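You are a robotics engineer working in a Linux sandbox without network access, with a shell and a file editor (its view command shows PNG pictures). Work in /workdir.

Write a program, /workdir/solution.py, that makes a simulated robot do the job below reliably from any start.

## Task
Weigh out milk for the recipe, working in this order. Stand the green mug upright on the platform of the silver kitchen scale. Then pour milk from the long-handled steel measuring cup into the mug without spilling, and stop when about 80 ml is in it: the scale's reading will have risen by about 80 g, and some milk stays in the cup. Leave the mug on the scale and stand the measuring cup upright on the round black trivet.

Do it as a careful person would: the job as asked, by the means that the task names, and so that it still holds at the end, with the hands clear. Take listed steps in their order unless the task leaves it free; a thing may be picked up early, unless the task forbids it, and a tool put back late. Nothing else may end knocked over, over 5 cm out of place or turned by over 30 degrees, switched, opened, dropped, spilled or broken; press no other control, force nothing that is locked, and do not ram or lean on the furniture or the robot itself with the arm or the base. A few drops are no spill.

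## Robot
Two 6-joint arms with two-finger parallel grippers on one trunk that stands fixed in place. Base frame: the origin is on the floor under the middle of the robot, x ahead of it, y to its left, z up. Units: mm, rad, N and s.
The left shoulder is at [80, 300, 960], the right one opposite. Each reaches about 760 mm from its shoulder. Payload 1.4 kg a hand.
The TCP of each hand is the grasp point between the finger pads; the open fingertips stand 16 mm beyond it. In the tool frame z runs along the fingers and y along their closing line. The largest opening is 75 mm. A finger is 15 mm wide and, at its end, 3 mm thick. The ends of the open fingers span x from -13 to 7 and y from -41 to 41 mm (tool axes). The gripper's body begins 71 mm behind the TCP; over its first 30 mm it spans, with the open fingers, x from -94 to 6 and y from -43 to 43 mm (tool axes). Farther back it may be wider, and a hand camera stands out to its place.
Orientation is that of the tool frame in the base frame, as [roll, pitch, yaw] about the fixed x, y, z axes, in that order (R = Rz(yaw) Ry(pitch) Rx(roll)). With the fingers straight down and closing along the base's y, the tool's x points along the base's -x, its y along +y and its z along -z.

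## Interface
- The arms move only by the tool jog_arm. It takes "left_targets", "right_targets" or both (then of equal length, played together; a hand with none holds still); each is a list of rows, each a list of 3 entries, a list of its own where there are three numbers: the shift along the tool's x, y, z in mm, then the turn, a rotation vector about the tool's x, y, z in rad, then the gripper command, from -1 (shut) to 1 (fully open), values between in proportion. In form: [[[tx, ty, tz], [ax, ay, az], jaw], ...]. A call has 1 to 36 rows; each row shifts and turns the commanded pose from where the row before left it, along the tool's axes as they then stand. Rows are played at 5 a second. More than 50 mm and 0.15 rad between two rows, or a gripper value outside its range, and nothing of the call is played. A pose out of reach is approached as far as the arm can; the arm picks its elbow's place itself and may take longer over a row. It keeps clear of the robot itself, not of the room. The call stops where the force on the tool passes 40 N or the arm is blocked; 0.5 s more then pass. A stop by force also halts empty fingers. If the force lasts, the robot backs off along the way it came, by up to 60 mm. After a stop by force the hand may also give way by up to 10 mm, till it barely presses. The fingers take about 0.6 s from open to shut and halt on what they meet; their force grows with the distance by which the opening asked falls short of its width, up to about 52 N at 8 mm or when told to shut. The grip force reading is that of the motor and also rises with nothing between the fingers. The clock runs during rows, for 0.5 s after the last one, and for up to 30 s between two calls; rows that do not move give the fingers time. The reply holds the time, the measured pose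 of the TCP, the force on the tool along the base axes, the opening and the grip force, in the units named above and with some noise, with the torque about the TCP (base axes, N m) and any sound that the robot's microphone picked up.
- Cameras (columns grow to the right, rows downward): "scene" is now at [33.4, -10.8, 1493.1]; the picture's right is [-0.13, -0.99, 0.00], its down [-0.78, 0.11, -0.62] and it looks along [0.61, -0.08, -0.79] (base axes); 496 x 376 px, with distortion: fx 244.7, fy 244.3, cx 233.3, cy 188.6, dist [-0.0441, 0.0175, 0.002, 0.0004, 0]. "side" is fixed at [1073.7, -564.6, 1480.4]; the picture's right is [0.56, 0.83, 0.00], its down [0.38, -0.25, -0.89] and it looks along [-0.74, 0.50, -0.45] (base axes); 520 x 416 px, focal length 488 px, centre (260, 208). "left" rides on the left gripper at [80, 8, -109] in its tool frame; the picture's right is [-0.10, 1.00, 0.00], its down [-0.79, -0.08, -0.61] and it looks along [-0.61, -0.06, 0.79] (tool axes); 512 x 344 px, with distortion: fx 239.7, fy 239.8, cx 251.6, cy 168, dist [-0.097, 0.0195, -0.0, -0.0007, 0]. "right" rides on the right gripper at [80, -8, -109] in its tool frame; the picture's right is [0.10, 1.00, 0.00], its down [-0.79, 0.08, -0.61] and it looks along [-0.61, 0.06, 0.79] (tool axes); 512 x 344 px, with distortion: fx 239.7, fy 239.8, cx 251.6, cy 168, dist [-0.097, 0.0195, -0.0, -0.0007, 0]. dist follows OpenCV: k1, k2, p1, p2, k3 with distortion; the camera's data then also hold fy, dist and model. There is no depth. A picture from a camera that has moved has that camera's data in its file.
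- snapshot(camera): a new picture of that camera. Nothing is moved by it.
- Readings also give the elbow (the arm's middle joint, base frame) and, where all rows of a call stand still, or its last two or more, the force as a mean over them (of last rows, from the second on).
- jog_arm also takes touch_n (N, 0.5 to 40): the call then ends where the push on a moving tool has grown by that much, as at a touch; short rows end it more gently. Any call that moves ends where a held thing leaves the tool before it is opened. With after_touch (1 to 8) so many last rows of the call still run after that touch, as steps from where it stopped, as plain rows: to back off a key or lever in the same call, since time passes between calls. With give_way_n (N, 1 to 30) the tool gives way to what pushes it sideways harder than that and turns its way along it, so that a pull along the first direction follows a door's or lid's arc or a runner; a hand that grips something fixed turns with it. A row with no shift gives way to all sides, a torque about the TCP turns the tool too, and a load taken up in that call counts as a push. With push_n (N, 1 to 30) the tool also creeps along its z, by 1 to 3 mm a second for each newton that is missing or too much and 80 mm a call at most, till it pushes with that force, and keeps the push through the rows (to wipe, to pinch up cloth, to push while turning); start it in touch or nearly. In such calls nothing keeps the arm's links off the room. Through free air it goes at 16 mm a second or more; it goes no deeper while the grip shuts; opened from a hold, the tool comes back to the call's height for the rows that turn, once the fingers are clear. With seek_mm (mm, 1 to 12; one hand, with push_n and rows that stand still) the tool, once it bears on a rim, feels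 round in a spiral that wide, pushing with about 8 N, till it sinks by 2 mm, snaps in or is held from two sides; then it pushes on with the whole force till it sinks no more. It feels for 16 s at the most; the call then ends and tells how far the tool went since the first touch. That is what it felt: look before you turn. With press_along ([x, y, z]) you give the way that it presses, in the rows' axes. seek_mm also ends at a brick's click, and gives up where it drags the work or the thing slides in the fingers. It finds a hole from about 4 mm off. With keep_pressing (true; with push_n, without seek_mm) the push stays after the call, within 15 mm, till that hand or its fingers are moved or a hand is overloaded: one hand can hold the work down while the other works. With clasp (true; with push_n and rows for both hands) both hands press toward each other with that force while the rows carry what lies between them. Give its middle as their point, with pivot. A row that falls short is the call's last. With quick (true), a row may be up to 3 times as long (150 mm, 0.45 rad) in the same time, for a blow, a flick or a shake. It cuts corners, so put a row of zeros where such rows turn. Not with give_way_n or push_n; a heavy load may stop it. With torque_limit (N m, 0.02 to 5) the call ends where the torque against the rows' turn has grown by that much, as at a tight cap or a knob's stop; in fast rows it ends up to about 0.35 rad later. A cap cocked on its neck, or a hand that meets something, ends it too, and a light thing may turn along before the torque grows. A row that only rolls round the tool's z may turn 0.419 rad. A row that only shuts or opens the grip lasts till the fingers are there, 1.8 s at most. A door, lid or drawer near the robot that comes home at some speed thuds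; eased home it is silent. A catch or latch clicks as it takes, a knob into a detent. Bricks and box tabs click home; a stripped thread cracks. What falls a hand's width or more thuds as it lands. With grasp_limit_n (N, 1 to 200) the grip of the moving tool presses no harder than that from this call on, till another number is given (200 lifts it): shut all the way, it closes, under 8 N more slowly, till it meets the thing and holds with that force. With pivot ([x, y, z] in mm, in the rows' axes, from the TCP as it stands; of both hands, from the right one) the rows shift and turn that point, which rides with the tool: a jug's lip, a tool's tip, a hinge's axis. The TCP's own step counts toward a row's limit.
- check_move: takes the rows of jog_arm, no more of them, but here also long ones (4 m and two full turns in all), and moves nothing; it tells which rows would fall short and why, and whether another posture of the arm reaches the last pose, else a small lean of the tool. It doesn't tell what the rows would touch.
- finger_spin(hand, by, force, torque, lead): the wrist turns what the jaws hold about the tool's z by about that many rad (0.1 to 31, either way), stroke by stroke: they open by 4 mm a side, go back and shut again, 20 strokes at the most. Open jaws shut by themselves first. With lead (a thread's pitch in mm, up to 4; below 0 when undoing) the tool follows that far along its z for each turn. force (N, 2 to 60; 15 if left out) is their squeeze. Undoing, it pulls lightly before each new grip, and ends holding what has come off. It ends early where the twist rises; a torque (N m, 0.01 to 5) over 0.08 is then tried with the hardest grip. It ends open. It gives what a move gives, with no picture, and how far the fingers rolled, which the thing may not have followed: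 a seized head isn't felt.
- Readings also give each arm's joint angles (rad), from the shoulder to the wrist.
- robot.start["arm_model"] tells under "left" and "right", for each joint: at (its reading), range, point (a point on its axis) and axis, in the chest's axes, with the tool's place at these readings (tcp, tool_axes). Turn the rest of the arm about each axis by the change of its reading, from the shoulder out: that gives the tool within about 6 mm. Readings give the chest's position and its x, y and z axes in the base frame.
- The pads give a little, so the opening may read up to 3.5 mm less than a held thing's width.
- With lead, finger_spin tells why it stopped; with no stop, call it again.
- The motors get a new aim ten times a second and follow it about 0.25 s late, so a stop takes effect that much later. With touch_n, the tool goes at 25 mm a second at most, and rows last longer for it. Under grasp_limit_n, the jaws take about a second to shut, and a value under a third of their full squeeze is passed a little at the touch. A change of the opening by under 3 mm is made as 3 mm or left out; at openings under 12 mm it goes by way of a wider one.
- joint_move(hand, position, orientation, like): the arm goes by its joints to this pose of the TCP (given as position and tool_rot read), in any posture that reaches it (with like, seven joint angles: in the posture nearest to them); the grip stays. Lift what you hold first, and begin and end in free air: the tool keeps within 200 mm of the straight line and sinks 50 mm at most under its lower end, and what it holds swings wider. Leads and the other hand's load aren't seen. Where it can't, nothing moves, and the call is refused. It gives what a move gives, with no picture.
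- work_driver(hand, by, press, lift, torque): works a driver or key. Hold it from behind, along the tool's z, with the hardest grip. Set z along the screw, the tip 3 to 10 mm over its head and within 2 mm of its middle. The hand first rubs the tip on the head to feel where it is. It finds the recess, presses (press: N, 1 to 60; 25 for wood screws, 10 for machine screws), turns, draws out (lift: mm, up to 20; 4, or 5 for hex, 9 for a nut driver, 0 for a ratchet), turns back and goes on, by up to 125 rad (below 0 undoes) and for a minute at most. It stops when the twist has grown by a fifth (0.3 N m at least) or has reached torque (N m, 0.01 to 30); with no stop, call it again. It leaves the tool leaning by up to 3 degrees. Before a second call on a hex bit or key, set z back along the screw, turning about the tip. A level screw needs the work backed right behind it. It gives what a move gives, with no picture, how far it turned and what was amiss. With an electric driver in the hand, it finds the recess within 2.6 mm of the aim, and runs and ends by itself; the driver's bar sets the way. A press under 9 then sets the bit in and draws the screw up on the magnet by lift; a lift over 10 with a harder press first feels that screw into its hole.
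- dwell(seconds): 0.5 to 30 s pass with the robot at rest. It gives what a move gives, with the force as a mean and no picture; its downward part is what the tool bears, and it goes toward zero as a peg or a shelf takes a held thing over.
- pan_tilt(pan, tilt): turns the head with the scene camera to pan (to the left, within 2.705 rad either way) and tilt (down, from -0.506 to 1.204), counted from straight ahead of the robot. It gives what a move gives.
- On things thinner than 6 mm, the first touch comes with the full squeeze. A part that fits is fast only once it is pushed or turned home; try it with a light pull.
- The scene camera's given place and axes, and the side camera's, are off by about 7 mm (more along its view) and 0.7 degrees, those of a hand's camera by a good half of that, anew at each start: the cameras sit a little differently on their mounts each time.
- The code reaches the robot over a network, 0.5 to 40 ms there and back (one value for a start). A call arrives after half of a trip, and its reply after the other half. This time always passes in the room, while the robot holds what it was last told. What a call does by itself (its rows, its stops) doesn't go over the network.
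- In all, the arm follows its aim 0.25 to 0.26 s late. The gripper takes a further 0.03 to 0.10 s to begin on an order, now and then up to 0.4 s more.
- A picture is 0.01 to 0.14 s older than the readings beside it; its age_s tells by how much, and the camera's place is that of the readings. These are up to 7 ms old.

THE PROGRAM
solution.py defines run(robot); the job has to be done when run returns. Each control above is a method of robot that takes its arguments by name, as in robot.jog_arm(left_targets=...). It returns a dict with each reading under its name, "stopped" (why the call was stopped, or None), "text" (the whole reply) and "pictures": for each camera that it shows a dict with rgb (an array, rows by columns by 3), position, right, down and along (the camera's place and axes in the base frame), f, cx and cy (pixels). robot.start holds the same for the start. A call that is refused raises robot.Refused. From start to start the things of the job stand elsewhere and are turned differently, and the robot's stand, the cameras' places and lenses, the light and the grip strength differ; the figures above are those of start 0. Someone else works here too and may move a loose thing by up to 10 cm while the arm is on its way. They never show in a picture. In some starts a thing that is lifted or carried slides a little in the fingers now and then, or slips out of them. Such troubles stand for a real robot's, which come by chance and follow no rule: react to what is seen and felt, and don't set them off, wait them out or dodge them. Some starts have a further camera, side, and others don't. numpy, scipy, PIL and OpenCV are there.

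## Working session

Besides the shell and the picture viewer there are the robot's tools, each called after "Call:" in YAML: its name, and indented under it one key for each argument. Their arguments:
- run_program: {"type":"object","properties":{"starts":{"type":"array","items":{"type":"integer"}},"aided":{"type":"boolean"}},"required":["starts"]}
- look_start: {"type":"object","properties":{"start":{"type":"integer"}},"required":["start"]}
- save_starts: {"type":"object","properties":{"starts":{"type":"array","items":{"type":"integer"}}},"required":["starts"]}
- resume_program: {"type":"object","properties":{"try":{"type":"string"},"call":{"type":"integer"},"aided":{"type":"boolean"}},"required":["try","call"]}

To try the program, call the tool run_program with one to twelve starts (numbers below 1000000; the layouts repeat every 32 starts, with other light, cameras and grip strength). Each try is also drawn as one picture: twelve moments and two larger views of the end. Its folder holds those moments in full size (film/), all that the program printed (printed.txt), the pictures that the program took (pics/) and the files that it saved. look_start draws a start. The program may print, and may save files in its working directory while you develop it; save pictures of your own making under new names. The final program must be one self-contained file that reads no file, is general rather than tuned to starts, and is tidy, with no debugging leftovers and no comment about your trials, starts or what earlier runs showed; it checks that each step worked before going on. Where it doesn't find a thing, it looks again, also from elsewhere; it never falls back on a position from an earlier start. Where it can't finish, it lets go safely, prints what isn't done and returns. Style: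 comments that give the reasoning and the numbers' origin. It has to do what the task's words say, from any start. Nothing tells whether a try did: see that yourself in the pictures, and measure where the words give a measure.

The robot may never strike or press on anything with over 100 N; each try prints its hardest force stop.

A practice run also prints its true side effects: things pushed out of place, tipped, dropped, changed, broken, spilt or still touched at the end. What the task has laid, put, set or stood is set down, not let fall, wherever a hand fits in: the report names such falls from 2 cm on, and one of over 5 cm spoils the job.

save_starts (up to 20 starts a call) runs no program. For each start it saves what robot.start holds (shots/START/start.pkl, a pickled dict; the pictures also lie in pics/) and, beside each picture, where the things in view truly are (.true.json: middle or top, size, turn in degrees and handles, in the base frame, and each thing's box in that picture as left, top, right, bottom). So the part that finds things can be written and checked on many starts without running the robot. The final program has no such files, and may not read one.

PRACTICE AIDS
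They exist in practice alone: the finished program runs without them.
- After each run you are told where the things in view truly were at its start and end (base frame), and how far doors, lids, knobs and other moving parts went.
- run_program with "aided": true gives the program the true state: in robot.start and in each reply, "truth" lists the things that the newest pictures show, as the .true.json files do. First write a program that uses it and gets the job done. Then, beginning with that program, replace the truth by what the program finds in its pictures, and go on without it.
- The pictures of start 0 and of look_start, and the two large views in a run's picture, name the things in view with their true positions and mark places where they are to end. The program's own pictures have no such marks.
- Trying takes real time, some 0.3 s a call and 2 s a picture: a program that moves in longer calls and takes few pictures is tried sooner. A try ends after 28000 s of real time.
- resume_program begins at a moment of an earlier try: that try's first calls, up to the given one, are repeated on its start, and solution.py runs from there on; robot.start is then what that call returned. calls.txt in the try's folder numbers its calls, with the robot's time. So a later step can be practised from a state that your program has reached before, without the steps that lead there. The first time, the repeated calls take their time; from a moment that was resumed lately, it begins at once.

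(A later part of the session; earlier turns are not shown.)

```bash
cd /workdir && cat src/p4_job.py
```

```text
# ---------------------------------------------------------------------------------------------------- The job

DOSE = 80  # g
STEPS = ("stand the mug on the scale", "pour the milk", "stand the measuring cup on the trivet")
ROUNDS = 12  # two do the job; the others allow for things that slip, fall over or are moved
MUG_WEIGHT, CUP_WEIGHT = 3.0, 2.5  # N: the mug by the scale, the filled cup by how far it bends the arm
# The mug goes a little toward the right front of the platform, which leaves the hand room at the cup's handle.
MUG_SPOT = PLATFORM + [-8, -10, 0]
# The cup's handle is taken near the bowl, for a short lever, by a hand that points 55 degrees to the left of the
# handle's bearing: so the hand's broad fin clears the bowl and its wrist the mug.
GRIP_REACH, GRIP_SKEW = 74.0, 55.0
# For the pour the hand points 35 degrees to the right of the line from its shoulder and tips the cup 110 degrees
# to the left of its fingers. That keeps the hand off the mug, and the cup in the other hand's sight.
POUR_YAW, POUR_WAY = -35.0, 110.0
# Milk begins to run at 25 degrees or more, so the cup is aimed at 10; at 75 it is as good as empty.
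AIM_TILT, MOST_TILT = 10.0, 75.0
FILLS = 4.0  # g of milk for each degree: somewhat over what a cup of this size gives, so as not to overshoot


def wall_grip(base, lean, yaw, tilt, side):
    """The pose that pinches the mug's wall on its left (side 1) or right (-1); the mug is wider than the hand opens.

    Yaw and tilt count in the mug's own axes.
    """
    slope = np.radians(tilt)
    depth = np.interp(tilt, [30, 70], [16, 7])  # a flatter finger cannot go as deep
    # The inner finger's tip ends 17 mm ahead of the TCP and its back crosses the rim's height behind it. That
    # stretch is centred on a chord of the mouth, whose inner radius is 35 mm; the TCP lies between chord and wall.
    half = ((depth + 7 * np.sin(slope)) * np.tan(slope) + 7 * np.cos(slope) + 17) / 2
    out = (np.sqrt(35 ** 2 - half ** 2) + MUG_RADIUS) / 2
    offset = (MUG_HEIGHT - depth) * UP + (half - 17) * heading(yaw) + side * out * heading(yaw + 90)
    return base + lean @ offset, lean @ tool(yaw, tilt, 0)


def handle_grip(base, handle):
    """The pose that clamps the cup's flat handle from above and below, 3 mm past its middle line."""
    place = base + (CUP_HEIGHT - 1) * UP + GRIP_REACH * heading(handle) + 3 * heading(handle + GRIP_SKEW)
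    return place, tool(handle + GRIP_SKEW, 90, 90)


class Job:
    """What is known of the things, and the steps. Places are as the head camera gives them; each hand's `error` is
    set so that its own camera agrees."""

    def __init__(self, robot):
        self.robot = robot
        self.left, self.right = Arm(robot, "left"), Arm(robot, "right")
        self.mug, self.mug_lean, self.mug_handle = None, None, None
        self.cup, self.cup_handle = None, None
        self.scale, self.scale_yaw, self.trivet = None, 0.0, None  # scale and trivet by the middle of their tops
        self.empty, self.poured, self.weighed = None, 0, False  # the reading before the pour, and its rise since
        self.mouth_to_scale = False  # which way a fallen mug is taken to lie

    # Finding things with the head camera

    def overviews(self):
        """Pictures of the counter, as long as more are asked for: ahead, to either side, then from both hands."""
        for pan, tilt in ((0.0, 0.8), (0.3, 0.7), (-0.3, 0.7)):
            self.robot.pan_tilt(pan=pan, tilt=tilt)
            view = View(self.robot.snapshot(camera="scene")["pictures"]["scene"])
            twist = square_up(view, 3)  # four times the 0.7 degrees by which this camera is off
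            if twist is not None:
                view.swing(turn(twist), view.place)
            keep("scene", view)
            yield view
        for arm in (self.right, self.left):
            yield arm.look()

    def on_scale(self, offset):
        return self.scale + turn(UP * np.radians(self.scale_yaw)) @ offset

    def over_scale(self, point, middle, half):
        """Whether a point is over this rectangle of the scale's top."""
        offset = (point - self.on_scale(middle)) @ turn(UP * np.radians(self.scale_yaw))
        return bool(np.all(np.abs(offset[:2]) <= half))

    def support(self, point):
        """The height of what a thing stands on at this point."""
        if self.over_scale(point, np.zeros(3), SCALE_HALF):
            return SCALE_TOP
        return TRIVET_TOP if apart(point, self.trivet) < TRIVET_RADIUS else COUNTER

    def stood(self, base, eye):
        """A thing was sought as if on the counter. If it could be on the scale or the trivet instead, it is there."""
        ray = base + 40 * UP - eye  # to about the middle of its outline
        higher = base + ray * (SCALE_TOP - COUNTER) / ray[2]
        return higher if self.support(higher) > COUNTER else base

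    # Each seeker tells whether the picture shows its thing. The quality needed lies between what the thing and
    # what the kitchen's clutter score, and is lower for a narrower search, which leaves less room for chance.

    def seek_mug(self, view):
        fit = find_mug(view)
        if quality_of(fit) < 0.65:
            fallen = fit_lying_mug(view, fit[0])
            dbg("  lying", fallen[0], 100 * fallen[1][:, 2], "%.2f" % fallen[2])
            if lies(fallen[1]) and quality_of(fallen) > max(0.7, quality_of(fit) + 0.2):
                fit = fallen
        dbg("  mug", fit[0], "%.2f" % fit[2])
        # A mug that leans on the scale's edge fits poorly, but well enough for a hand to look closer.
        if quality_of(fit) < 0.4:
            return False
        self.mug, self.mug_lean, self.mug_handle = fit[0], fit[1], mug_handle(view, fit[0])
        return True

    def seek_scale(self, view):
        candidates = [(find_scale(view), 0.48)]
        if self.scale is not None:
            # The mug hides part of it and is mirrored in it; a weak fit right where it was before is no chance.
            again = fit_scale(view, self.scale, self.scale_yaw, 21, 0)
            candidates.append((again, 0.36 if apart(again[0], self.scale) < 8 else 0.48))
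        fit = surest(candidates)
        if fit:
            self.scale, self.scale_yaw, _ = fit
        return bool(fit)

    def seek_trivet(self, view):
        candidates = [(find_trivet(view, WORKTOP), 0.63)]
        if self.trivet is not None:
            candidates.append((fit_trivet(view, at_height(self.trivet, COUNTER), 24, 0), 0.45))
        fit = surest(candidates)
        if fit:
            self.trivet = at_height(fit[0], TRIVET_TOP)
        return bool(fit)

    def seek_cup(self, view):
        candidates = [(find_cup(view, WORKTOP), 0.65)]
        if self.cup is not None:
            # Where it was, and as far around as someone may have moved it.
            candidates += [(find_cup(view, near(self.cup, reach)), need) for reach, need in ((36, 0.27), (130, 0.45))]
        fit = surest(candidates)
        if fit:
            self.cup, self.cup_handle, _ = fit
        return bool(fit)

    def survey(self):
        """Find all four things afresh."""
        seekers = {"mug": self.seek_mug, "scale": self.seek_scale, "trivet": self.seek_trivet,
                   "measuring cup": self.seek_cup}
        eyes = {}
        for view in self.overviews():
            for name, seek in seekers.items():
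                if name not in eyes and seek(view):
                    eyes[name] = view.place
                if "mug" in eyes:
                    view.hide(mug_points(self.mug, 0, self.mug_lean), 2)
            if len(eyes) == len(seekers):
                self.cup = self.stood(self.cup, eyes["measuring cup"])
                if not lies(self.mug_lean):
                    self.mug = self.stood(self.mug, eyes["mug"])
                return
        raise Trouble("cannot see the " + ", the ".join(name for name in seekers if name not in eyes))

    # Looking closer with a hand. `reach` is how far the thing may be from where it is expected: about 35 mm at the
    # first look, about 12 after it. If it is not within that, it has been moved, and the round begins again.

    def look(self, arm, most=10):
        """A hand's picture, squared up without the slanting edges of the other hand and the trivet's ribs."""
        other = self.left if arm is self.right else self.right
        return arm.look(other.bulk() + [self.trivet + ring(TRIVET_RADIUS + 10)], most)

    def peer(self, arm, point, back, up, swerve=0.0, least=25, gap=None):
        """Bring the hand behind and above a point, as steep as its wrist allows, so that its camera sees it."""
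        yaw = arm.natural(point) + swerve
        place = point - back * heading(yaw) + up * UP
        tilt = next((tilt for tilt in range(least, 70, 5) if arm.solve(place, tool(yaw, tilt, 0)) is not None), 70)
        arm.swing(place, tool(yaw, tilt, 0), gap)

    def sight_scale(self, arm, reach):
        """Set the arm right by the scale."""
        for search in (reach, 36):
            view = self.look(arm)
            view.hide(mug_points(self.mug, 12, self.mug_lean), 2)
            found, _, quality = fit_scale(view, self.scale, self.scale_yaw, search, min(search, 24))
            keep("scale", view, found=found)
            dbg("scale", arm.name[0], found - self.scale, "%.2f" % quality)
            if quality > 0.52:
                arm.learn(shift=self.scale - found)
                return
        raise Trouble("the %s hand does not see the scale" % arm.name)

    def sight_mug(self, arm, reach):
        """Take the mug's place from this hand's picture, and the hand's height from the mug. Gives mug_handle."""
        view = self.look(arm)
        base, lean, quality = fit_resting_mug(view, self.mug, self.mug_lean, reach)
        keep("mug", view, found=base, lean=lean)
        dbg("mug", arm.name[0], base - self.mug, "lean %.0f %.2f" % (np.degrees(np.arccos(min(1, lean[2, 2]))), quality))
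        if quality < 0.52:
            raise Trouble("the mug is not where it was")
        handle = mug_handle(view, base)
        if upright(lean):
            arm.learn(shift=(self.support(base) - base[2]) * UP)
            base = at_height(base, self.support(base))
        self.mug, self.mug_lean = base, lean
        return handle

    def sight_cup(self, reach):
        """Take the cup's place from the left hand's picture, and that hand's height from the cup."""
        view = self.look(self.left)
        base, _, quality = fit_cup(view, self.cup, reach, min(reach, 21))
        keep("cup", view, found=base)
        dbg("cup", base - self.cup, "%.2f" % quality)
        if quality < 0.47:
            raise Trouble("the measuring cup is not where it was")
        self.left.learn(shift=(self.cup[2] - base[2]) * UP)
        self.cup = at_height(base, self.cup[2])

    def anchor(self, view, reach):
        """Shift this picture's camera so that it shows the mug at its place on the scale. Gives the shift."""
        fit = fit_mug(view, self.mug, reach, reach)
        if quality_of(fit) < 0.58:
            fit = max(fit, fit_mug(view, self.mug, 1.7 * reach, 1.7 * reach), key=quality_of)
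        dbg("watch", fit[0] - self.mug, "%.2f" % fit[2]) if reach > 9 or fit[2] < 0.6 else None
        keep("watch", copy.deepcopy(view), found=fit[0]) if reach > 9 or fit[2] < 0.6 else None
        if quality_of(fit) < 0.48:
            raise Trouble("the mug is not where it was")
        view.place += self.mug - fit[0]
        return self.mug - fit[0]

    # Taking, letting go and getting out of the way

    def park(self, arm):
        """High and to the side: out of the head camera's sight of the counter and out of the other arm's way."""
        side = 1 if arm is self.left else -1
        arm.swing(np.array([280, 420 * side, 1150.0]), tool(15 * side, 40, 0))

    def withdraw(self, arm):
        place = arm.pose()[0]
        if place[2] < COUNTER:
            # A hand that hangs before the cupboards comes up away from their handles and the counter's edge.
            arm.shift([-25, 0, 45])
            arm.line(at_height(place, 1040) - [30, 0, 0], tool(0, 25, 0))
        else:
            arm.rise(1090 - place[2])  # from there on the fingers pass well over the mug on the scale
        self.park(arm)

    def grasp(self, arm, place, axes, base, weight, widths):
        """Note what the shut fingers hold, and check that their opening lies between these widths."""
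        arm.held, arm.source = axes.T @ (base - place), arm.reach(place, axes, arm.goal)
        arm.load = weight, arm.held
        if not widths[0] < arm.gap < widths[1]:
            raise Trouble("the %s hand has no proper hold" % arm.name)

    def release(self, arm):
        (gap, way_out), arm.way_out = arm.way_out, None
        arm.held, arm.load, arm.sagging = None, NO_LOAD, False
        arm.grip(gap)
        arm.shift(arm.pose(arm.goal)[1] @ way_out, pace=8)

    def clear_hands(self):
        """From any state to parked, empty hands; what is still held is set down where it was taken."""
        for arm in (self.left, self.right):
            if arm.held is not None and arm.gap > SHUT:
                place, axes = arm.pose(arm.source)
                height = max(arm.pose()[0][2], place[2] + 35)
                arm.shift(15 * UP, pace=8)
                arm.line(at_height(place, height), axes, pace=10)
                arm.set_down(place, axes)
            if arm.way_out is not None:
                self.release(arm)
            self.withdraw(arm)
            arm.error = np.zeros(9)  # it was learnt for one place, and may be what went wrong

    # The mug

    def route_mug(self):
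        """The arm for the mug and where it puts it: on the scale or, if no arm reaches both, first beside it."""
        beside = at_height(self.on_scale([-40, np.copysign(165, self.mug[1] - self.scale[1]), 0]), COUNTER)
        for spot in (self.on_scale(MUG_SPOT), beside):
            stretch = {arm: max(apart(arm.points[0], point) for point in (self.mug, spot))
                       for arm in (self.left, self.right)}
            arm = min(stretch, key=stretch.get)
            if stretch[arm] < 630:  # the reach of an arm whose hand slopes down
                break
        return arm, spot

    def plan_mug(self, arm, handle, spot):
        """The hand's yaw for taking and for putting, its tilt, and the side of the wall: away from the handle.

        A steep hand grips deepest and a straight wrist is surest. Above all, the mug's handle is to end up 40 mm
        clear of the cup's handle and of the hand that will take it.
        """
        def least_tilt(base, lean, yaw):
            above = base + 45 * UP + 8 * heading(yaw)
            return next((tilt for tilt in range(40, 72, 3) if all(
                arm.solve(*wall_grip(above, lean, yaw, tilt, side)) is not None for side in (-1, 1))), np.inf)

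        takes = {yaw: least_tilt(self.mug, self.mug_lean, yaw) for yaw in arm.natural(self.mug) + span(45, 15)}
        puts = {yaw: least_tilt(spot, np.eye(3), yaw) for yaw in arm.natural(spot) + span(30, 15)}
< truncated lines 292-393 >
..., above, axes = self.plan_righting(spot)
        self.peer(arm, spot, 110, 170, gap=48)
        self.sight_mug(arm, 35)
        wrist_straight = arm.error.copy()
        arm.swing(*above)
        self.sight_mug(arm, 35)
        try:
            lean = self.pinch_mug(arm, *pinch)
        finally:
            self.mouth_to_scale ^= arm.gap < SHUT
        # Turning about its middle, the mug reaches 23 mm lower than it lies; it has to clear the scale too.
        arm.shift(55 * UP, pace=10)
        arm.error = wrist_straight
        arm.line(spot + 50 * UP - axes @ arm.held, axes, pace=12, pivot=mug_middle(arm.held, lean))
        self.stand_mug(arm, spot, axes, lean)

    # The scale's display

    def to_display(self, known=False):
        """Bring the right hand before the scale, where its camera sees the display, the mug and the cup above it.

        Its fingers are shut and rolled aside, so that they hide none of these and stay off the scale and its button.
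        """
        place, axes = self.on_scale(np.array([-162.0, -79, 48])), tool(self.scale_yaw + 40, 50, 105)
        self.right.swing(place + [-40, -50, 40], axes, gap=0)
        if not known:
            self.sight_scale(self.right, 30)
        self.right.line(place, axes)
        self.sight_scale(self.right, 9)

    def from_display(self):
        self.right.shift([-40, -50, 30])
        self.park(self.right)

    def weigh(self, view):
        """The scale's reading in this picture from the right hand, or else in a new one."""
        for _ in range(3):
            scores = read_display(view, self.scale, self.scale_yaw)
            if self.empty is not None:
                # Between two digits that match alike, the one is taken that goes with the reading before.
                expected = self.empty + self.poured
                scores[max(0, expected - 20):expected + DOSE] += 0.02
            keep("lcd", view, scale=self.scale, yaw=self.scale_yaw, angle=scores.argmax())
            dbg("read", scores.argmax(), "%.3f %.3f" % (scores.max(), scores.max() - np.sort(scores)[-2]))
            if scores.max() > 0.8:  # legible digits match by 0.9 or more
                return int(scores.argmax())
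            self.robot.dwell(seconds=0.5)
            view = self.right.glance()
        raise Trouble("the scale's display cannot be read")

    # The measuring cup

    def take_cup(self):
        """Lift the cup by its handle, higher than the mug. Gives the arm's error as it is at the cup."""
        arm = self.left
        # The held cup will block the camera, so the error over the mug is learnt first, in nearly the pouring pose.
        arm.glance()  # the fingers are still wide open, which shows best how the camera sits
        yaw = arm.natural(self.mug) + POUR_YAW + 10
        axes = tool(yaw, 70, 90)
        arm.swing(self.mug + 175 * UP - 75 * heading(yaw) - 10 * axes[:, 0], axes, gap=36)
        shift = self.anchor(self.look(arm), 35)
        arm.learn(shift=shift)
        at_mug = arm.error.copy()
        # Three looks on the way down to the level grip.
        yaw = self.cup_handle + GRIP_SKEW
        for back, up, pitch, aside, reach in ((70, 85, 30, 25, 33), (60, 45, 20, 15, 12), (55, 30, 15, 10, 9)):
            place, axes = handle_grip(self.cup, self.cup_handle)
            arm.line(place - back * axes[:, 2] + up * UP + aside * axes[:, 0], tool(yaw, 90 - pitch, 90))
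            self.sight_cup(reach)
        place, axes = handle_grip(self.cup, self.cup_handle)
        arm.way_out = 26, -45 * axes.T @ heading(self.cup_handle + 90)
        # The handle is only 32 mm above the scale, and the hand's rail reaches 44 mm below the TCP over the scale's
        # side. So the hand comes in nose down, with that end of the rail rolled up. It levels out as far as it can
        # before it shuts, and shuts slowly, since the fingers jerk the cup into their own plane.
        for back, up, pitch, roll, gap in ((48, 2, 7, -5, 36), (0, 2, 7, -5, 36), (0, 3, 2.5, -4, 24)):
            nosed = turn(np.radians(roll) * axes[:, 2]) @ tool(yaw, 90 - pitch, 90)
            arm.line(place - back * axes[:, 2] + up * UP, nosed, pace=6, gap=gap)
            arm.settle(1.5)
            dbg("at cup", arm.pose()[0] - place + back * axes[:, 2] - up * UP)
            if arm.lag() > 6:
                raise Trouble("the fingers have met something at the measuring cup")
        arm.shut_gently()
        dbg("shut", arm.gap, arm.pose()[0] - place)
        self.grasp(arm, place, axes, self.cup, CUP_WEIGHT, (SHUT, 6))
        # Up till its base is 50 mm over the mug's rim, and a little nearer, where the arm sags less.
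        arm.line(place + 25 * UP, axes, pace=5)
        above = at_height(place, SCALE_TOP + MUG_HEIGHT + CUP_HEIGHT + 50)
        arm.line(above - 60 * heading(arm.natural(place)), pace=10)
        dbg("lift", arm.gap, arm.pose()[0] - arm.pose(arm.goal)[0])
        if arm.gap < SHUT:
            raise Trouble("the measuring cup has slipped out")
        at_cup, arm.error = arm.error, at_mug
        return at_cup

    def tip(self, angle, high, pace=6.0):
        """Hold the cup over the mug at this tilt, with its heel (its base's lowest point) so high over the rim.

        The cup has no spout: some milk falls from the lip and some runs down the wall and drips from the heel. So
        the point midway between the two is kept over the mug's middle. It goes a little ahead at first, and back as
        the stream shoots farther.
        """
        arm = self.left
        yaw = arm.natural(self.mug) + POUR_YAW
        level, way = tool(yaw, 90, 90), heading(yaw + POUR_WAY)
        heel = arm.held + CUP_FOOT * level.T @ way
        axes = turn(np.cross(UP, way) * np.radians(angle)) @ level
        width = CUP_HEIGHT * np.sin(np.radians(max(angle, 25)))
        ahead = np.interp(angle, [35, 50], [3, -1]) - width / 2
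        arm.load = CUP_WEIGHT - self.poured / 100, arm.held
        arm.line(self.mug + ahead * way + (MUG_HEIGHT + high) * UP - axes @ heel, axes, pace=pace, pivot=heel, least=3)

    def spot_cup(self, view, mug_reach, reach):
        """In a picture of the right hand: how far the cup, as against the mug, lies from where the left arm takes
        it to be (None if it is not seen), and the line of sight to it, along which that is unsure."""
        self.anchor(view, mug_reach)
        place, axes = self.left.pose()
        for part in gripper_parts(self.left.gap):
            view.hide(place + part @ axes.T, 2)
        view.hide(mug_points(self.mug), 1)
        expected = place + axes @ self.left.held
        base, _, quality = fit_held_cup(view, expected, axes[:, [2, 0, 1]], reach)  # the cup's axis is the tool's y
        keep("spot", view, found=base, lean=axes[:, [2, 0, 1]], reach=reach, expected=expected, mug=self.mug, truth=truth(self.robot), way=way_of(self))
        dbg("spot", base - expected, "%.2f" % quality, true_heel(self))
        return (base - expected if quality > 0.4 else None), unit(base - view.place)

    def aim(self):
        """Set the left arm right by two pictures of the cup over the mug, one from the side and one from the front."""
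        arm, at_display = self.right, self.right.error.copy()
        # From the side, a level hand has its camera at about the height of the mug's rim. It gets there by a point
        # farther off and higher. Little but slanting edges shows from there, so they may turn it only a little.
        farther, side, axes = self.mug + [-45, -190, 130], self.mug + [-40, -140, 85], tool(60, 90, -90)
        self.from_display()
        arm.swing(farther, axes)
        arm.line(side, axes)
        sights = [self.spot_cup(self.look(arm, most=2), 30, 18)]
        arm.line(farther, axes)
        self.park(arm)
        arm.error = at_display
        self.to_display(known=True)
        sights.append(self.spot_cup(arm.view(), 15, 18))
        if any(miss is None for miss, _ in sights):
            raise Trouble("the measuring cup cannot be seen over the mug")
        # A picture is five times less sure along its line of sight than across it, so that way weighs 0.04.
        weights = [np.eye(3) - 0.96 * np.outer(ray, ray) for _, ray in sights]
        self.left.error[6:] += np.linalg.solve(sum(weights), sum(w @ miss for w, (miss, _) in zip(weights, sights)))

    def trickle(self, angle):
        """Tip on step by step till the scale shows the dose or the cup needs a new aim, then tip back a little,
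        which stops the milk at once. Gives the steepest tilt."""
        arm, strayed, trailing = self.left, np.zeros(3), 0.0
        try:
            self.tip(angle, 21)
            while angle < MOST_TILT:
                self.poured = self.weigh(self.right.glance()) - self.empty
                miss, ray = self.spot_cup(self.right.view(), 9, 12)
                if self.poured >= DOSE or miss is None:
                    break
                # Small misses across the line of sight are followed. The mug's mouth leaves the milk about 7 mm to
                # either side; after more than that, the cup may have slid along the line of sight as well.
                across = miss - (miss @ ray) * ray
                strayed += 0.7 * across
                arm.error[6:] += 0.7 * across
                if np.linalg.norm(across) > 7 or np.linalg.norm(strayed) > 14:
                    break
                # Steps of 3 degrees keep the stream slow; under 0.7 the wrist's friction would swallow them.
                angle += np.clip((DOSE - self.poured) / FILLS, 0.7, 3.0)
                dbg("tip %.1f" % angle)
                # The heel comes down to 16 mm over the rim, allowing for how far the arm trails its goal.
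                trailing = np.clip(0.6 * trailing + 0.4 * arm.lag(), -10, 10)
                self.tip(angle, np.interp(angle, [AIM_TILT, 25], [21, 16]) - trailing)
        finally:
            self.tip(angle - 10, 24)
        return angle

    def pour(self):
        arm = self.left
        # A first look while the cup is high enough to clear the mug whatever the arm's error.
        self.tip(0, 50, pace=12)
        self.look(arm)
        self.tip(AIM_TILT, 42)
        miss, _ = self.spot_cup(self.look(self.right), 15, 33)
        if miss is None:
            raise Trouble("the measuring cup cannot be seen over the mug")
        arm.error[6:] += miss
        angle = AIM_TILT
        for _ in range(4):
            self.tip(angle, 26)
            arm.settle()
            self.aim()
            steepest = self.trickle(angle)
            angle = max(AIM_TILT, steepest - 10)
            self.robot.dwell(seconds=2.0)  # the last drops land in the mug and the reading comes to rest
            self.poured = self.weigh(self.right.glance()) - self.empty
            dbg("poured", self.poured)
            self.weighed = self.poured >= 0.95 * DOSE or steepest >= MOST_TILT
            if self.weighed:
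                break
        self.tip(AIM_TILT, 26, pace=8)
        self.tip(0, 50, pace=8)

    def over_trivet(self, yaw, up):
        axes = tool(yaw, 90, 90)
        return self.trivet + up * UP - axes @ self.left.held, axes

    def plan_cup(self):
        """The first yaw at which the level hand can come down on the trivet and draw off the handle sideways."""
        arm = self.left
        for yaw in arm.natural(self.trivet) + np.arange(-10, 90, 5):
            place, axes = self.over_trivet(yaw, -15)
            away = place - 50 * heading(yaw + 90 - GRIP_SKEW)
            if all(arm.solve(point, axes, margin=0.06) is not None for point in (place, away, place + 160 * UP)):
                return yaw
        raise Trouble("the trivet is out of reach")

    def trivet_stays(self):
        """Whether the trivet is still under the cup, where the head cannot see it; if not, notes its new place."""
        self.peer(self.right, self.trivet, 250, 150, swerve=25, least=50)
        view = self.look(self.right)
        for part in self.left.bulk():
            view.hide(part, 2)
        self.park(self.right)
        middle, _, quality = find_trivet(view, near(self.trivet, 130), rise=15)
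        keep("trivet", view, found=middle, trivet=self.trivet)
        dbg("trivet", middle - self.trivet, "%.2f" % quality)
        if quality < 0.45:
            raise Trouble("the trivet is not where it was")
        # 35 mm is the right hand's own error here, and less than the 54 mm that the trivet leaves around the cup.
        if apart(middle, self.trivet) < 35:
            return True
        self.trivet = at_height(middle, TRIVET_TOP)
        return False

    def put_cup(self, error):
        """Stand the cup on the trivet; `error` is the arm's error low over the counter."""
        arm = self.left
        arm.rise(10)
        arm.error = error
        self.from_display()
        for _ in range(4):
            yaw = self.plan_cup()
            arm.line(*self.over_trivet(yaw, MUG_HEIGHT + 45), pace=15, pivot=arm.held)
            arm.line(*self.over_trivet(yaw, 80), pace=12)
            if self.trivet_stays():
                break
        else:
            raise Trouble("the trivet does not stay in place")
        arm.line(*self.over_trivet(yaw, 15), pace=10)
        arm.set_down(*self.over_trivet(yaw, 0))
        self.cup = self.trivet.copy()
        self.release(arm)

    # The order of work

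    def left_to_do(self):
        """The open steps by the last survey: mug and cup count only if all of their foot is on platform and trivet."""
        on_platform = not lies(self.mug_lean) and self.over_scale(self.mug, PLATFORM, PLATFORM_HALF - MUG_RADIUS)
        on_trivet = self.cup[2] > COUNTER and apart(self.cup, self.trivet) < TRIVET_RADIUS - CUP_RADIUS
        return [step for step, done in zip(STEPS, (on_platform, self.weighed, on_trivet)) if not done]

    def do(self, step):
        if step == STEPS[0] and lies(self.mug_lean):
            self.right_mug()
        elif step == STEPS[0]:
            self.move_mug()
        else:
            self.to_display()
            if self.empty is None:
                self.empty = self.weigh(self.right.glance())
            error = self.take_cup()
            if step == STEPS[1]:
                self.pour()
            self.put_cup(error)


def run(robot):
    job, steps = Job(robot), STEPS
    for rounds_left in range(ROUNDS, -1, -1):
        try:
            job.clear_hands()
            job.survey()
            steps = job.left_to_do()
            dbg("TODO", [s[:14] for s in steps], robot.n)
            if not steps or not rounds_left:
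                break
            job.do(steps[0])
        except Trouble as trouble:
            print("Letting go and looking again: %s." % trouble)
            dbg("TROUBLE", trouble, robot.n)
    for step in steps:
        print("Not done: %s." % step)
    if job.empty is not None:
        print("The scale's reading rose by %d g; %d g were asked." % (job.poured, DOSE))
```

```bash
cd /workdir && cat dev/show.py && python3 dev/show.py dev/a.png 1.5 2 041_start102:scale,lcd 2>&1 | tail -5
```

```text
import sys
exec(open('/workdir/dev/lib.py').read())
out,sc,nc=sys.argv[1],float(sys.argv[2]),int(sys.argv[3]); ims=[]
for spec in sys.argv[4:]:
    run,tags=spec.split(':')[:2]; vs=views(run,tags.replace(',',' '))
    if spec.count(':')==2: vs=[vs[int(i)] for i in spec.split(':')[2].split(',') if int(i)<len(vs)]
    for v in vs:
        im=big(v,sc); cv2.putText(im,run+' '+v.tag+' '+str(v.x.get('angle','')),(4,14),0,0.45,(0,255,255)); ims.append(im)
cv2.imwrite(out,tile(ims,nc))
```

```bash
cd /workdir && sed -n 288,396p src/p4_job.py
```

```text
                arm.solve(*wall_grip(above, lean, yaw, tilt, side)) is not None for side in (-1, 1))), np.inf)

        takes = {yaw: least_tilt(self.mug, self.mug_lean, yaw) for yaw in arm.natural(self.mug) + span(45, 15)}
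        puts = {yaw: least_tilt(spot, np.eye(3), yaw) for yaw in arm.natural(spot) + span(30, 15)}
        place, axes = handle_grip(self.cup, self.cup_handle)
        fin = np.array([[-7, 0, 16], [-23, 0, -9], [-43, 0, -28], [-68, 0, -40], [-94, 0, -47], [-94, 0, -75]])
        busy = np.vstack([place + fin @ axes.T, self.cup + np.outer([105, 126], heading(self.cup_handle))])

        def cost(pair):
            take, put = pair
            tip = spot + 2 * MUG_RADIUS * heading(handle + put - take)
            swerve = abs(take - arm.natural(self.mug)) + abs(put - arm.natural(spot))
            return max(takes[take], puts[put]) + 0.1 * swerve + max(0, 40 - min(apart(tip, point) for point in busy))

        take, put = min(itertools.product(takes, puts), key=cost)
        dbg("plan", arm.name, "handle %.0f take %.0f put %.0f final %.0f" % (handle, take, put, wrap(handle + put - take)), takes[take], puts[put], "%.0f" % cost((take, put)))
        if np.isinf(cost((take, put))):
            raise Trouble("the mug is out of reach")
        return take, put, max(takes[take], puts[put]), -1 if wrap(handle - take) > 0 else 1

    def pinch_mug(self, arm, yaw, tilt, side):
        """Two more looks from ever nearer, then down over the rim and shut. Gives the mug's lean in tool axes."""
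        for back, up in ((65, 14), (8, 34)):
            place, axes = wall_grip(self.mug, self.mug_lean, yaw, tilt, side)
            arm.line(place - back * axes[:, 2] + up * self.mug_lean[:, 2], axes, pace=15)
            self.sight_mug(arm, 12)
        place, axes = wall_grip(self.mug, self.mug_lean, yaw, tilt, side)
        outward = self.mug_lean @ (40 * UP - 7 * heading(yaw))
        arm.line(place + 0.75 * outward, axes, pace=6)
        arm.settle()
        arm.way_out = 42, axes.T @ outward  # any wider, and the inner finger would catch the mouth's far wall
        arm.line(place, axes, pace=6)
        arm.settle()
        dbg("at mug", arm.pose()[0] - place)
        if arm.lag() > 8:
            raise Trouble("the fingers have met the mug's rim")
        arm.grip(0)
        dbg("gap", arm.gap)
        self.grasp(arm, place, axes, self.mug, MUG_WEIGHT, (2.5, 18))  # flat pads on the curved wall read 7 to 12
        return axes.T @ self.mug_lean

    def mug_in_hand(self, arm, lean):
        """Check that the mug is still held, and see where: it may have slid in the fingers."""
        view, (place, axes) = arm.glance(), arm.pose()
        if arm.gap < 2 * SHUT:
            raise Trouble("the mug has slipped out")
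        fit = fit_mug(view, place + axes @ arm.held, 24, 24, axes @ lean, loose=True)
        keep("held", view, found=fit[0], lean=fit[1])
        dbg("held", arm.gap, fit[0] - place - axes @ arm.held, "%.0f %.2f" % (np.degrees(np.arccos(min(1, fit[1][2, 2]))), fit[2]))
        if quality_of(fit) > 0.55:
            arm.held = axes.T @ (fit[0] - place)

    def stand_mug(self, arm, spot, axes, lean):
        self.mug_in_hand(arm, lean)
        arm.line(spot + 18 * UP - axes @ arm.held, pace=8)
        arm.set_down(spot - axes @ arm.held, axes)
        self.release(arm)

    def move_mug(self):
        arm, spot = self.route_mug()
        # The held mug will block the camera, so the arm's error at the scale is learnt first and kept for later.
        # An opening of 48 mm leaves each finger over 15 mm of room beside the wall.
        self.peer(arm, self.scale, 175, 170, gap=48)
        self.sight_scale(arm, 30)
        at_scale = arm.error.copy()
        self.peer(arm, self.mug, 110, 170)
        handle = BEARINGS[np.argmax(self.mug_handle + self.sight_mug(arm, 35))]
        take, put, tilt, side = self.plan_mug(arm, handle, spot)
        lean = self.pinch_mug(arm, take, tilt, side)
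        # It is carried only as high over the scale as the arm's errors demand.
        axes = tool(take, tilt, 0)
        arm.line(at_height(self.mug, SCALE_TOP + 24) - axes @ arm.held, axes, pace=10, pivot=arm.held)
        self.mug_in_hand(arm, lean)
        clearance = (arm.pose()[0] + axes @ arm.held)[2] - SCALE_TOP
        if clearance < 12:
            arm.rise(18 - clearance)
        arm.error, axes = at_scale, tool(put, tilt, 0)
        arm.line(at_height(spot, SCALE_TOP + 22) - axes @ arm.held, axes, pace=15)
        self.stand_mug(arm, spot, axes, lean)

    def plan_righting(self, spot):
        """An arm and a pinch near the top of the lying mug's mouth, with which it can also stand the mug up.

        Gives the arm, the pinch, a pose above it to come from, and the tool's axes when the mug is upright.
        """
        mouth, arms = bearing(self.mug_lean[:, 2]), (self.left, self.right)
        # At a slant of 90 the hand would be level, which takes nearly all of the wrist's range.
        for tilt, slant, side, arm in itertools.product(range(46, 71, 6), (75, 55, 90), (-1, 1), arms):
            pinch = mouth + side * slant, tilt, side
            place, axes = wall_grip(self.mug, self.mug_lean, *pinch)
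            above = place - 65 * axes[:, 2] + 70 * UP, axes
            stood = wall_grip(spot + 50 * UP, np.eye(3), arm.natural(spot), tilt, side)
            if all(arm.solve(*pose, margin=0.25) is not None for pose in ((place, axes), above, stood)):
                dbg("righting", arm.name, "mouth %.0f slant %d tilt %d" % (mouth, side * slant, tilt))
                return arm, pinch, above, stood[1]
        raise Trouble("the fallen mug is out of reach")

    def right_mug(self):
        """Stand a fallen mug up where it lies."""
        # Its two ends look alike from afar. What tips off the scale's edge falls with its mouth away from the scale;
        # should the fingers find no wall at that end, the next round takes the other.
        middle = mug_middle(self.mug, self.mug_lean)
        if (self.mug_lean[:, 2] @ (middle - self.scale) > 0) == self.mouth_to_scale:
            self.mug, self.mug_lean = lying(middle, bearing(-self.mug_lean[:, 2]))
        spot = at_height(middle + 15 * unit(middle - self.scale), COUNTER)
        arm, pinch, above, axes = self.plan_righting(spot)
        self.peer(arm, spot, 110, 170, gap=48)
        self.sight_mug(arm, 35)
        wrist_straight = arm.error.copy()
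```

View /workdir/dev/a.png

```text
read_image /workdir/dev/a.png failed: ret.returncode=1, ret.stderr=b'convert: the picture is 1536x7224 pixels; each side may be at most 4096\n'
```

```bash
cd /workdir && python3 dev/show.py dev/a.png 1.4 2 041_start102:scale:2,3,4,5 2>&1 | tail -5; grep -n "def fit_scale" -B40 -A45 src/p3_find.py
```

```text
163-    """
164-    yaws = np.arange(-180.0, 180.0, 1.5)
165-    spokes = base + CUP_HEIGHT * UP + heading(yaws)[:, None] * np.arange(48.0, 122.0, 4)[:, None]
166-    left, middle, right = (sample(shade(view), view.project(spokes + side * heading(yaws + 90)[:, None]))
167-                           for side in (14, 0, -14))
168-    ridge = np.maximum(np.minimum(middle - left, middle - right), np.minimum(left - middle, right - middle))
169-    scores = np.tanh(ridge / 2).mean(1)
170-    return yaws[scores.argmax()], scores.max()
171-
172-
173-def find_cup(view, places):
174-    """Place, handle's bearing and quality of a bright disc of the cup's size that has both a rim and a handle."""
175-    light, top = np.log(view.grey + 30), CUP_HEIGHT * UP
176-    inside = np.vstack([ring(10, 3), ring(24, 9)]) + top
177-    scores = mean_over(view, light, places, inside) - mean_over(view, light, places, ring(50, 16) + top)
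178-    fits = []
179-    for place in peaks(places, scores, 6):
180-        base, _, rim = fit_cup(view, place, 9, 0)
181-        handle, ridge = cup_handle(view, base)
182-        fits.append((base, handle, rim * ridge))
183-    return max(fits, key=quality_of)
184-
185-
186-def fit_trivet(view, base, reach, rise):
187-    """The trivet by its dark outline: its upper edge on the far side, its lower edge on the near side."""
188-    circle = ring(TRIVET_RADIUS)
189-    levels = np.where(circle @ (base - view.place) > 0, 17.0, 4.0)[:, None] * UP
190-    return fit_outlines(view, [Outline(-shade(view), circle + levels, circle)], base, reach, rise, blurs=(2.0, 1.2))
191-
192-
193-def find_trivet(view, places, rise=0):
194-    """A disc that is dark in all four quarters and has lighter surroundings on most sides, unlike the hob."""
195-    light, top = np.log(view.grey + 10), (TRIVET_TOP - COUNTER) * UP
196-    inside = np.max([mean_over(view, light, places, part + top) for part in ring(70, 20).reshape(4, 5, 3)], 0)
197-    around = np.array([mean_over(view, light, places, part) for part in ring(108, 24).reshape(6, 4, 3)])
198-    scores = np.sort(around, 0)[1:4].mean(0) - inside
199-    fits = [fit_trivet(view, place, 15 + rise, rise) for place in peaks(places, scores, 4, TRIVET_RADIUS)]
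200-    return max(fits, key=quality_of)
201-
202-
203:def fit_scale(view, middle, yaw, reach, rise):
204-    """Middle of the top, bearing and quality of the scale, by its edge, its display's frame and its dark button.
205-
206-    The top mirrors the room, so it may be brighter or darker than the counter and the display.
207-    """
208-    axes, light, circle = turn(UP * np.radians(yaw)).T, shade(view) * 1.5, ring(BUTTON_RADIUS, 24)
209-    (edge, out), (frame, beside) = rounded_box(SCALE_HALF, 16), rounded_box(DISPLAY_HALF, 2, 6.0)
210-    outlines = [Outline(light, edge @ axes, out @ axes, either=True),
211-                Outline(light, (DISPLAY + frame) @ axes, beside @ axes, either=True),
212-                Outline(-light, (BUTTON + circle) @ axes, circle @ axes)]
213-    middle, more, quality = fit_outlines(view, outlines, middle, reach, rise, blurs=(2.0, 1.5, 1.0), hinges=[UP])
214-    return middle, yaw + bearing(more[:, 0]), quality
215-
216-
217-def display_tint(view, middles, yaw=0.0):
218-    """How much greener the display's ends, which have no digits, are than the steel beside them."""
219-    green, axes = np.clip(greenness(view), -20, 20), turn(UP * np.radians(yaw)).T
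220-    inside = grid([-7.0, 0.0, 7.0], [-25.0, -21.0, 21.0, 25.0], [0.0])
221-    beside = np.vstack([grid([22.0, 40.0], span(60, 20), [0.0]), grid([-6.0, 6.0], [-74.0, 45.0, 65.0], [0.0])])
222-    return (mean_over(view, green, middles, (DISPLAY + inside) @ axes)
223-            - mean_over(view, green, middles, (DISPLAY + beside) @ axes))
224-
225-
226-def find_scale(view):
227-    """A smooth patch of the scale's size in the speckled counter, with a greenish display toward the robot."""
228-    light = np.log(view.grey + 10)
229-    grain = np.abs(cv2.GaussianBlur(light, (0, 0), 0.7) - cv2.medianBlur(light, 5))
230-    grain = np.log(cv2.GaussianBlur(grain, (0, 0), 1.5) + 0.003)
231-    places = WORKTOP + (SCALE_TOP - COUNTER) * UP
232-    inside = grid(np.linspace(-55, 90, 5), span(64, 32), [0.0])
233-    around = np.array([mean_over(view, grain, places, side)
234-                       for side in np.array_split(rounded_box(SCALE_HALF + 8, 16, 30.0)[0], 4)])
235-    scores = np.sort(around, 0)[:2].mean(0) - mean_over(view, grain, places, inside)
236-    scores += np.clip(display_tint(view, places), 0, 10) / 20
237-    middle, yaw, quality = fit_scale(view, places[scores.argmax()], 0.0, 15, 0)
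238-    return middle, yaw, quality * np.clip(display_tint(view, middle[None], yaw)[0] / 5, 0, 1)
```

View /workdir/dev/a.png

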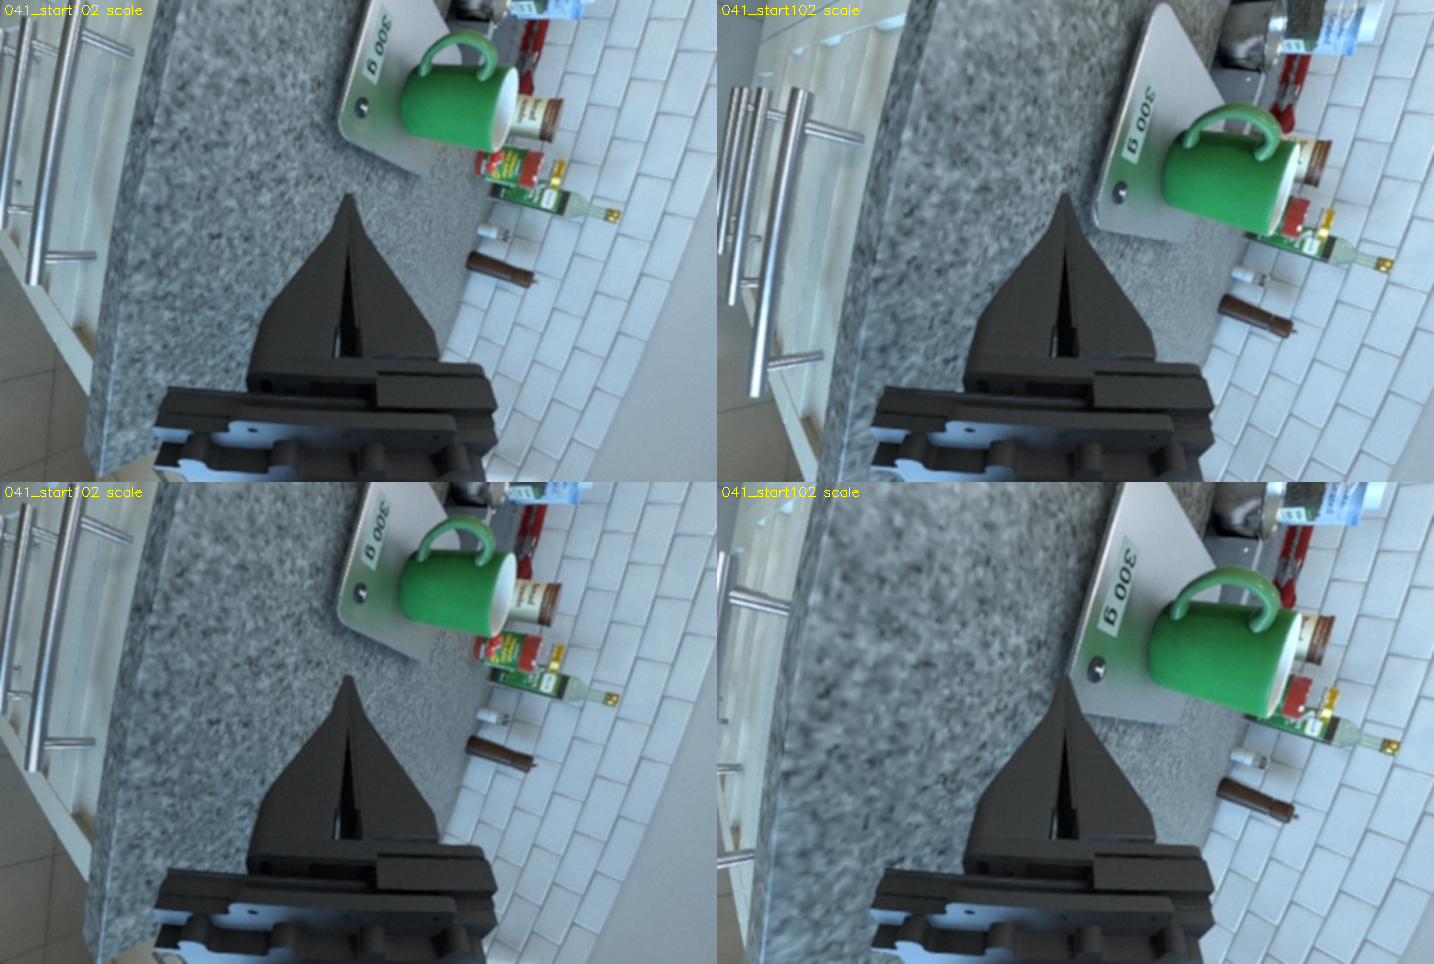

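```bash
cd /workdir && cat dev/lib.py && cat src/p3_find.py | sed -n 1,162p
```

```text
for f in ('src/p1_geom.py','src/p2_arm.py','src/p3_find.py','src/p3b_read.py','dev/dbg.py'): exec(open('/workdir/'+f).read())
def dbg(*a): pass
def views(run,tag=None):
    out=[]
    for e in pickle.load(open(f'/workdir/runs/{run}/log.pkl','rb')):
        if e[0]=='view' and (tag is None or e[1] in tag.split()):
            v=View.__new__(View); v.__dict__.update(e[2]); v.free=np.float32(v.free); v.grey=cv2.cvtColor(v.rgb,cv2.COLOR_RGB2GRAY).astype(np.float32); v.tag=e[1]; v.x=e[3]; out.append(v)
    return out
def cam_axes(name):
    s=1 if name=='left' else -1
    return Rotation.from_matrix(np.array([[-.1*s,1,0],[-.79,-.08*s,-.61],[-.61,-.06*s,.79]]).T).as_matrix(),np.array([80,8*s,-109.])
def tool_of(v,name):
    a,p=cam_axes(name); R=v.axes@a.T; return v.place-R@p,R
DEBUG=True
import json,glob,copy
def pic(path):
    d=json.load(open(path[:-4]+'.json')); d['rgb']=cv2.imread(path)[:,:,::-1].copy(); return View(d)
def scene(path):
    v=pic(path); f=square_up(v); v.swing(turn(f[0]),v.place); return v
def timeline(run,tag):
    """views with the job state (dict, left Arm, right Arm) at their time"""
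    class R: start=pickle.load(open('/workdir/shots/%d/start.pkl'%(int(run.split('start')[1])%32),'rb'))
    out=[]; st=None; vs=iter(views(run)); last={}
    for e in pickle.load(open(f'/workdir/runs/{run}/log.pkl','rb')):
        if e[0]=='call': st=e[4] or st; last.update(e[3])
        else:
            v=next(vs)
            if v.tag in tag.split():
                j,l,r=pickle.loads(st); L,Rr=Arm(R,'left'),Arm(R,'right'); L.__dict__.update(l); Rr.__dict__.update(r)
                if 'left_finger_gap' in last: L.read(last); Rr.read(last)
                v.job,v.L,v.R,v.last=j,L,Rr,dict(last); out.append(v)
    return out


# ---------------------------------------------------------------------------------------------------- The things

# Sizes as measured on the things.
COUNTER = 900.0
MUG_RADIUS, MUG_HEIGHT = 39.0, 95.0
CUP_RADIUS, CUP_HEIGHT, CUP_FOOT, CUP_TAPER = 38.5, 51.0, 36.0, 0.02
TRIVET_RADIUS, TRIVET_TOP = 90.0, 918.0
SCALE_HALF, SCALE_TOP = np.array([110.0, 85.0]), 918.0
# On the scale's top, from its middle: the display and the tare button at its front, the platform behind them.
DISPLAY, DISPLAY_HALF = np.array([-86.0, 0.0, 0.0]), np.array([12.0, 30.0])
BUTTON, BUTTON_RADIUS = np.array([-86.0, -55.0, 1.0]), 9.0
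PLATFORM, PLATFORM_HALF = np.array([18.0, 0.0, 0.0]), np.array([70.0, 73.0])

BEARINGS = np.arange(-180.0, 180.0, 5)
# Where things are sought: all of the counter that the arms reach, in steps of about two of the head camera's pixels.
WORKTOP = grid(np.arange(300.0, 790.0, 6), np.arange(-650.0, 560.0, 6), [COUNTER])


def near(point, reach):
    """The places on the counter about a point."""
    return at_height(point, COUNTER) + grid(span(reach, 6), span(reach, 6), [0.0])


def mean_over(view, image, places, spots):
    """For each place, the image's mean over these spots about it; unseen spots count as the image's median."""
    at = view.project(places[:, None] + spots)
    seen = sample(view.free, at)
    return np.mean(sample(np.float32(image), at) * seen + np.median(image) * (1 - seen), -1)


def peaks(places, scores, count, spacing=50.0):
    """The best few places that lie well apart."""
    found = []
    while len(found) < count and np.isfinite(scores.max()):
        found.append(places[scores.argmax()])
        scores = np.where(np.linalg.norm(places - found[-1], axis=1) < spacing, -np.inf, scores)
    return found


def mug_points(base, margin=0.0, lean=np.eye(3)):
    circle = ring(MUG_RADIUS + margin, 24)
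    return base + np.vstack([circle - margin * UP, circle + (MUG_HEIGHT + margin) * UP]) @ lean.T


def mug_middle(base, lean):
    return base + MUG_HEIGHT / 2 * lean[:, 2]


def lying(middle, mouth):
    """Base and lean of a mug that lies with its mouth toward this bearing."""
    return middle - MUG_HEIGHT / 2 * heading(mouth), turn(np.pi / 2 * heading(mouth + 90))


def lies(lean):
    return abs(lean[2, 2]) < 0.4  # within 24 degrees of level


def upright(lean):
    return lean[2, 2] > 0.99  # within 8 degrees


def fit_mug(view, base, reach, rise, lean=np.eye(3), loose=False):
    """Place, lean and quality of the mug, by the edges of its green wall and white mouth.

    The lean stays as given unless `loose`. Which edges show depends on the place, hence a second, narrow pass.
    """
    green, light = greenness(view) / 5, shade(view)
    for _ in range(2):
        eye, up = (view.place - base) @ lean, lean @ UP
        edge = np.degrees(np.arccos(min(0.95, MUG_RADIUS / np.hypot(*eye[:2]))))
        front, back, sides = (heading(bearing(eye) + angles) @ lean.T for angles in (
            np.linspace(-0.8, 0.8, 20) * edge, np.linspace(100, 260, 20), np.repeat([-edge, edge], 16)))
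        levels = np.tile(np.linspace(10, MUG_HEIGHT - 6, 16), 2)[:, None] * up
        # Lip and foot are rounded, so the green ends a millimetre or two inside the wall.
        outlines = [Outline(green, MUG_RADIUS * sides + levels, sides, up),
                    Outline(green, (MUG_RADIUS - 1) * front + MUG_HEIGHT * up, up, np.cross(up, front)),
                    Outline(green, (MUG_RADIUS - 2) * front, -up, np.cross(up, front))]
        if eye[2] > MUG_HEIGHT + 15:
            # The far lip shows. It is brighter than the background, unless the mug lies and shades its own mouth.
            outlines.append(Outline(light, (MUG_RADIUS - 1) * back + MUG_HEIGHT * up, back, np.cross(up, back),
                                    either=lies(lean)))
        base, more, quality = fit_outlines(view, outlines, base, reach, rise, step=max(2.0, max(reach, rise) / 10),
                                           hinges=lean.T[:2] if loose else ())
        lean, reach, rise = more @ lean, min(reach, 4), min(rise, 4)
    return base, lean, quality


def fit_resting_mug(view, base, lean, reach):
    """The mug as it was thought to rest or, where that fits poorly, with one side up on the scale.

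    The scale's 18 mm under one side of the mug's foot make it lean by about 0.3 rad and lift its middle by 9 mm.
    """
    rise = min(reach, 24)
    fit = fit_mug(view, base, reach, rise, lean, loose=not upright(lean))
    if upright(lean) and quality_of(fit) < 0.66:
        middle = base + (MUG_HEIGHT / 2 + 9) * UP
        other = max((fit_mug(view, middle - MUG_HEIGHT / 2 * lean[:, 2], reach, rise, lean, loose=True)
                     for lean in turn(ring(0.3, 8))), key=quality_of)
        if other[1][2, 2] < 0.98 and quality_of(other) > quality_of(fit) + 0.1:
            return other
    return fit


def fit_lying_mug(view, about):
    poses = (lying(at_height(about, COUNTER + MUG_RADIUS), mouth) for mouth in range(0, 360, 20))
    return max((fit_mug(view, base, 36, 0, lean, loose=True) for base, lean in poses), key=quality_of)


def find_mug(view):
    """A green wall of the mug's size, with nothing green beside it, in its mouth or before its foot."""
    green = np.clip(greenness(view) / 20, 0, 1)
    toward = unit((view.place - WORKTOP) * [1, 1, 0])
    frames = np.stack([toward, np.cross(UP, toward), np.broadcast_to(UP, toward.shape)], 1)
    levels = np.array([20.0, 50.0, 80.0])[:, None, None] * UP
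    wall = (MUG_RADIUS * heading(span(50, 25)) + levels).reshape(-1, 3)
    around = np.vstack([(ring(54, 4)[1::2] + levels).reshape(-1, 3), ring(20, 4) + MUG_HEIGHT * UP, [[56, 0, 0]]])
    scores = mean_over(view, green, WORKTOP, wall @ frames) - mean_over(view, green, WORKTOP, around @ frames)
    return max((fit_mug(view, place, 10, 0) for place in peaks(WORKTOP, scores, 2)), key=quality_of)


def mug_handle(view, base):
    """For each of BEARINGS, how much green outside the mug's wall a handle that points there would cover.

    Where it would cover none it counts against that bearing, so a handle hidden behind the mug is found too.
    """
    green = np.clip(greenness(view) / 15, 0, 1) - 0.35
    body = np.zeros(green.shape, np.float32)
    cv2.fillConvexPoly(body, cv2.convexHull(np.int32(view.project(mug_points(base, 2.0)).round())), 1.0)
    # The handle is half an ellipse on the wall, 34 mm out and 60 mm high, about a point 52 mm up.
    arc = np.radians(span(75, 10))[:, None]
    loops = base + heading(BEARINGS)[:, None] * (38 + 34 * np.cos(arc)) + (52 + 30 * np.sin(arc)) * UP
    return sample(green * (1 - body) * view.free, view.project(loops)).sum(1)


def fit_cup(view, base, reach, rise):
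    """The measuring cup from above, by its bright rim."""
    circle = ring(CUP_RADIUS)
    return fit_outlines(view, [Outline(shade(view), circle + CUP_HEIGHT * UP, circle)], base, reach, rise)


def fit_held_cup(view, base, lean, reach):
    """The measuring cup from below, by its two sides and its base's far half.

    The sides are dark against the tiles; the base may have anything on the counter behind it.
    """
    dark, up, eye = -shade(view), lean @ UP, (view.place - base) @ lean
    edge = np.degrees(np.arccos(min(0.95, CUP_FOOT / np.hypot(*eye[:2]))))
    circle, sides = (heading(bearing(eye) + angles) @ lean.T for angles in (
        np.linspace(edge + 5, 355 - edge, 32), np.repeat([-edge, edge], 14)))
    levels = np.tile(np.linspace(5, 42, 14), 2)[:, None]
    outlines = [Outline(dark, (CUP_FOOT - 0.7) * circle, circle - up, np.cross(up, circle), either=True),
                Outline(dark, (CUP_FOOT + CUP_TAPER * levels) * sides + levels * up, sides, up)]
    return fit_outlines(view, outlines, base, reach, reach, step=min(3.0, reach / 4), blurs=(2.0, 1.4, 1.0))


def cup_handle(view, base):
    """Bearing and quality of the cup's handle: the spoke that stands out most from both its sides.

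    The handle is a flat strip at the rim's height that ends 126 mm from the cup's middle. Being steel, it may be
    brighter or darker than what lies under it.
```

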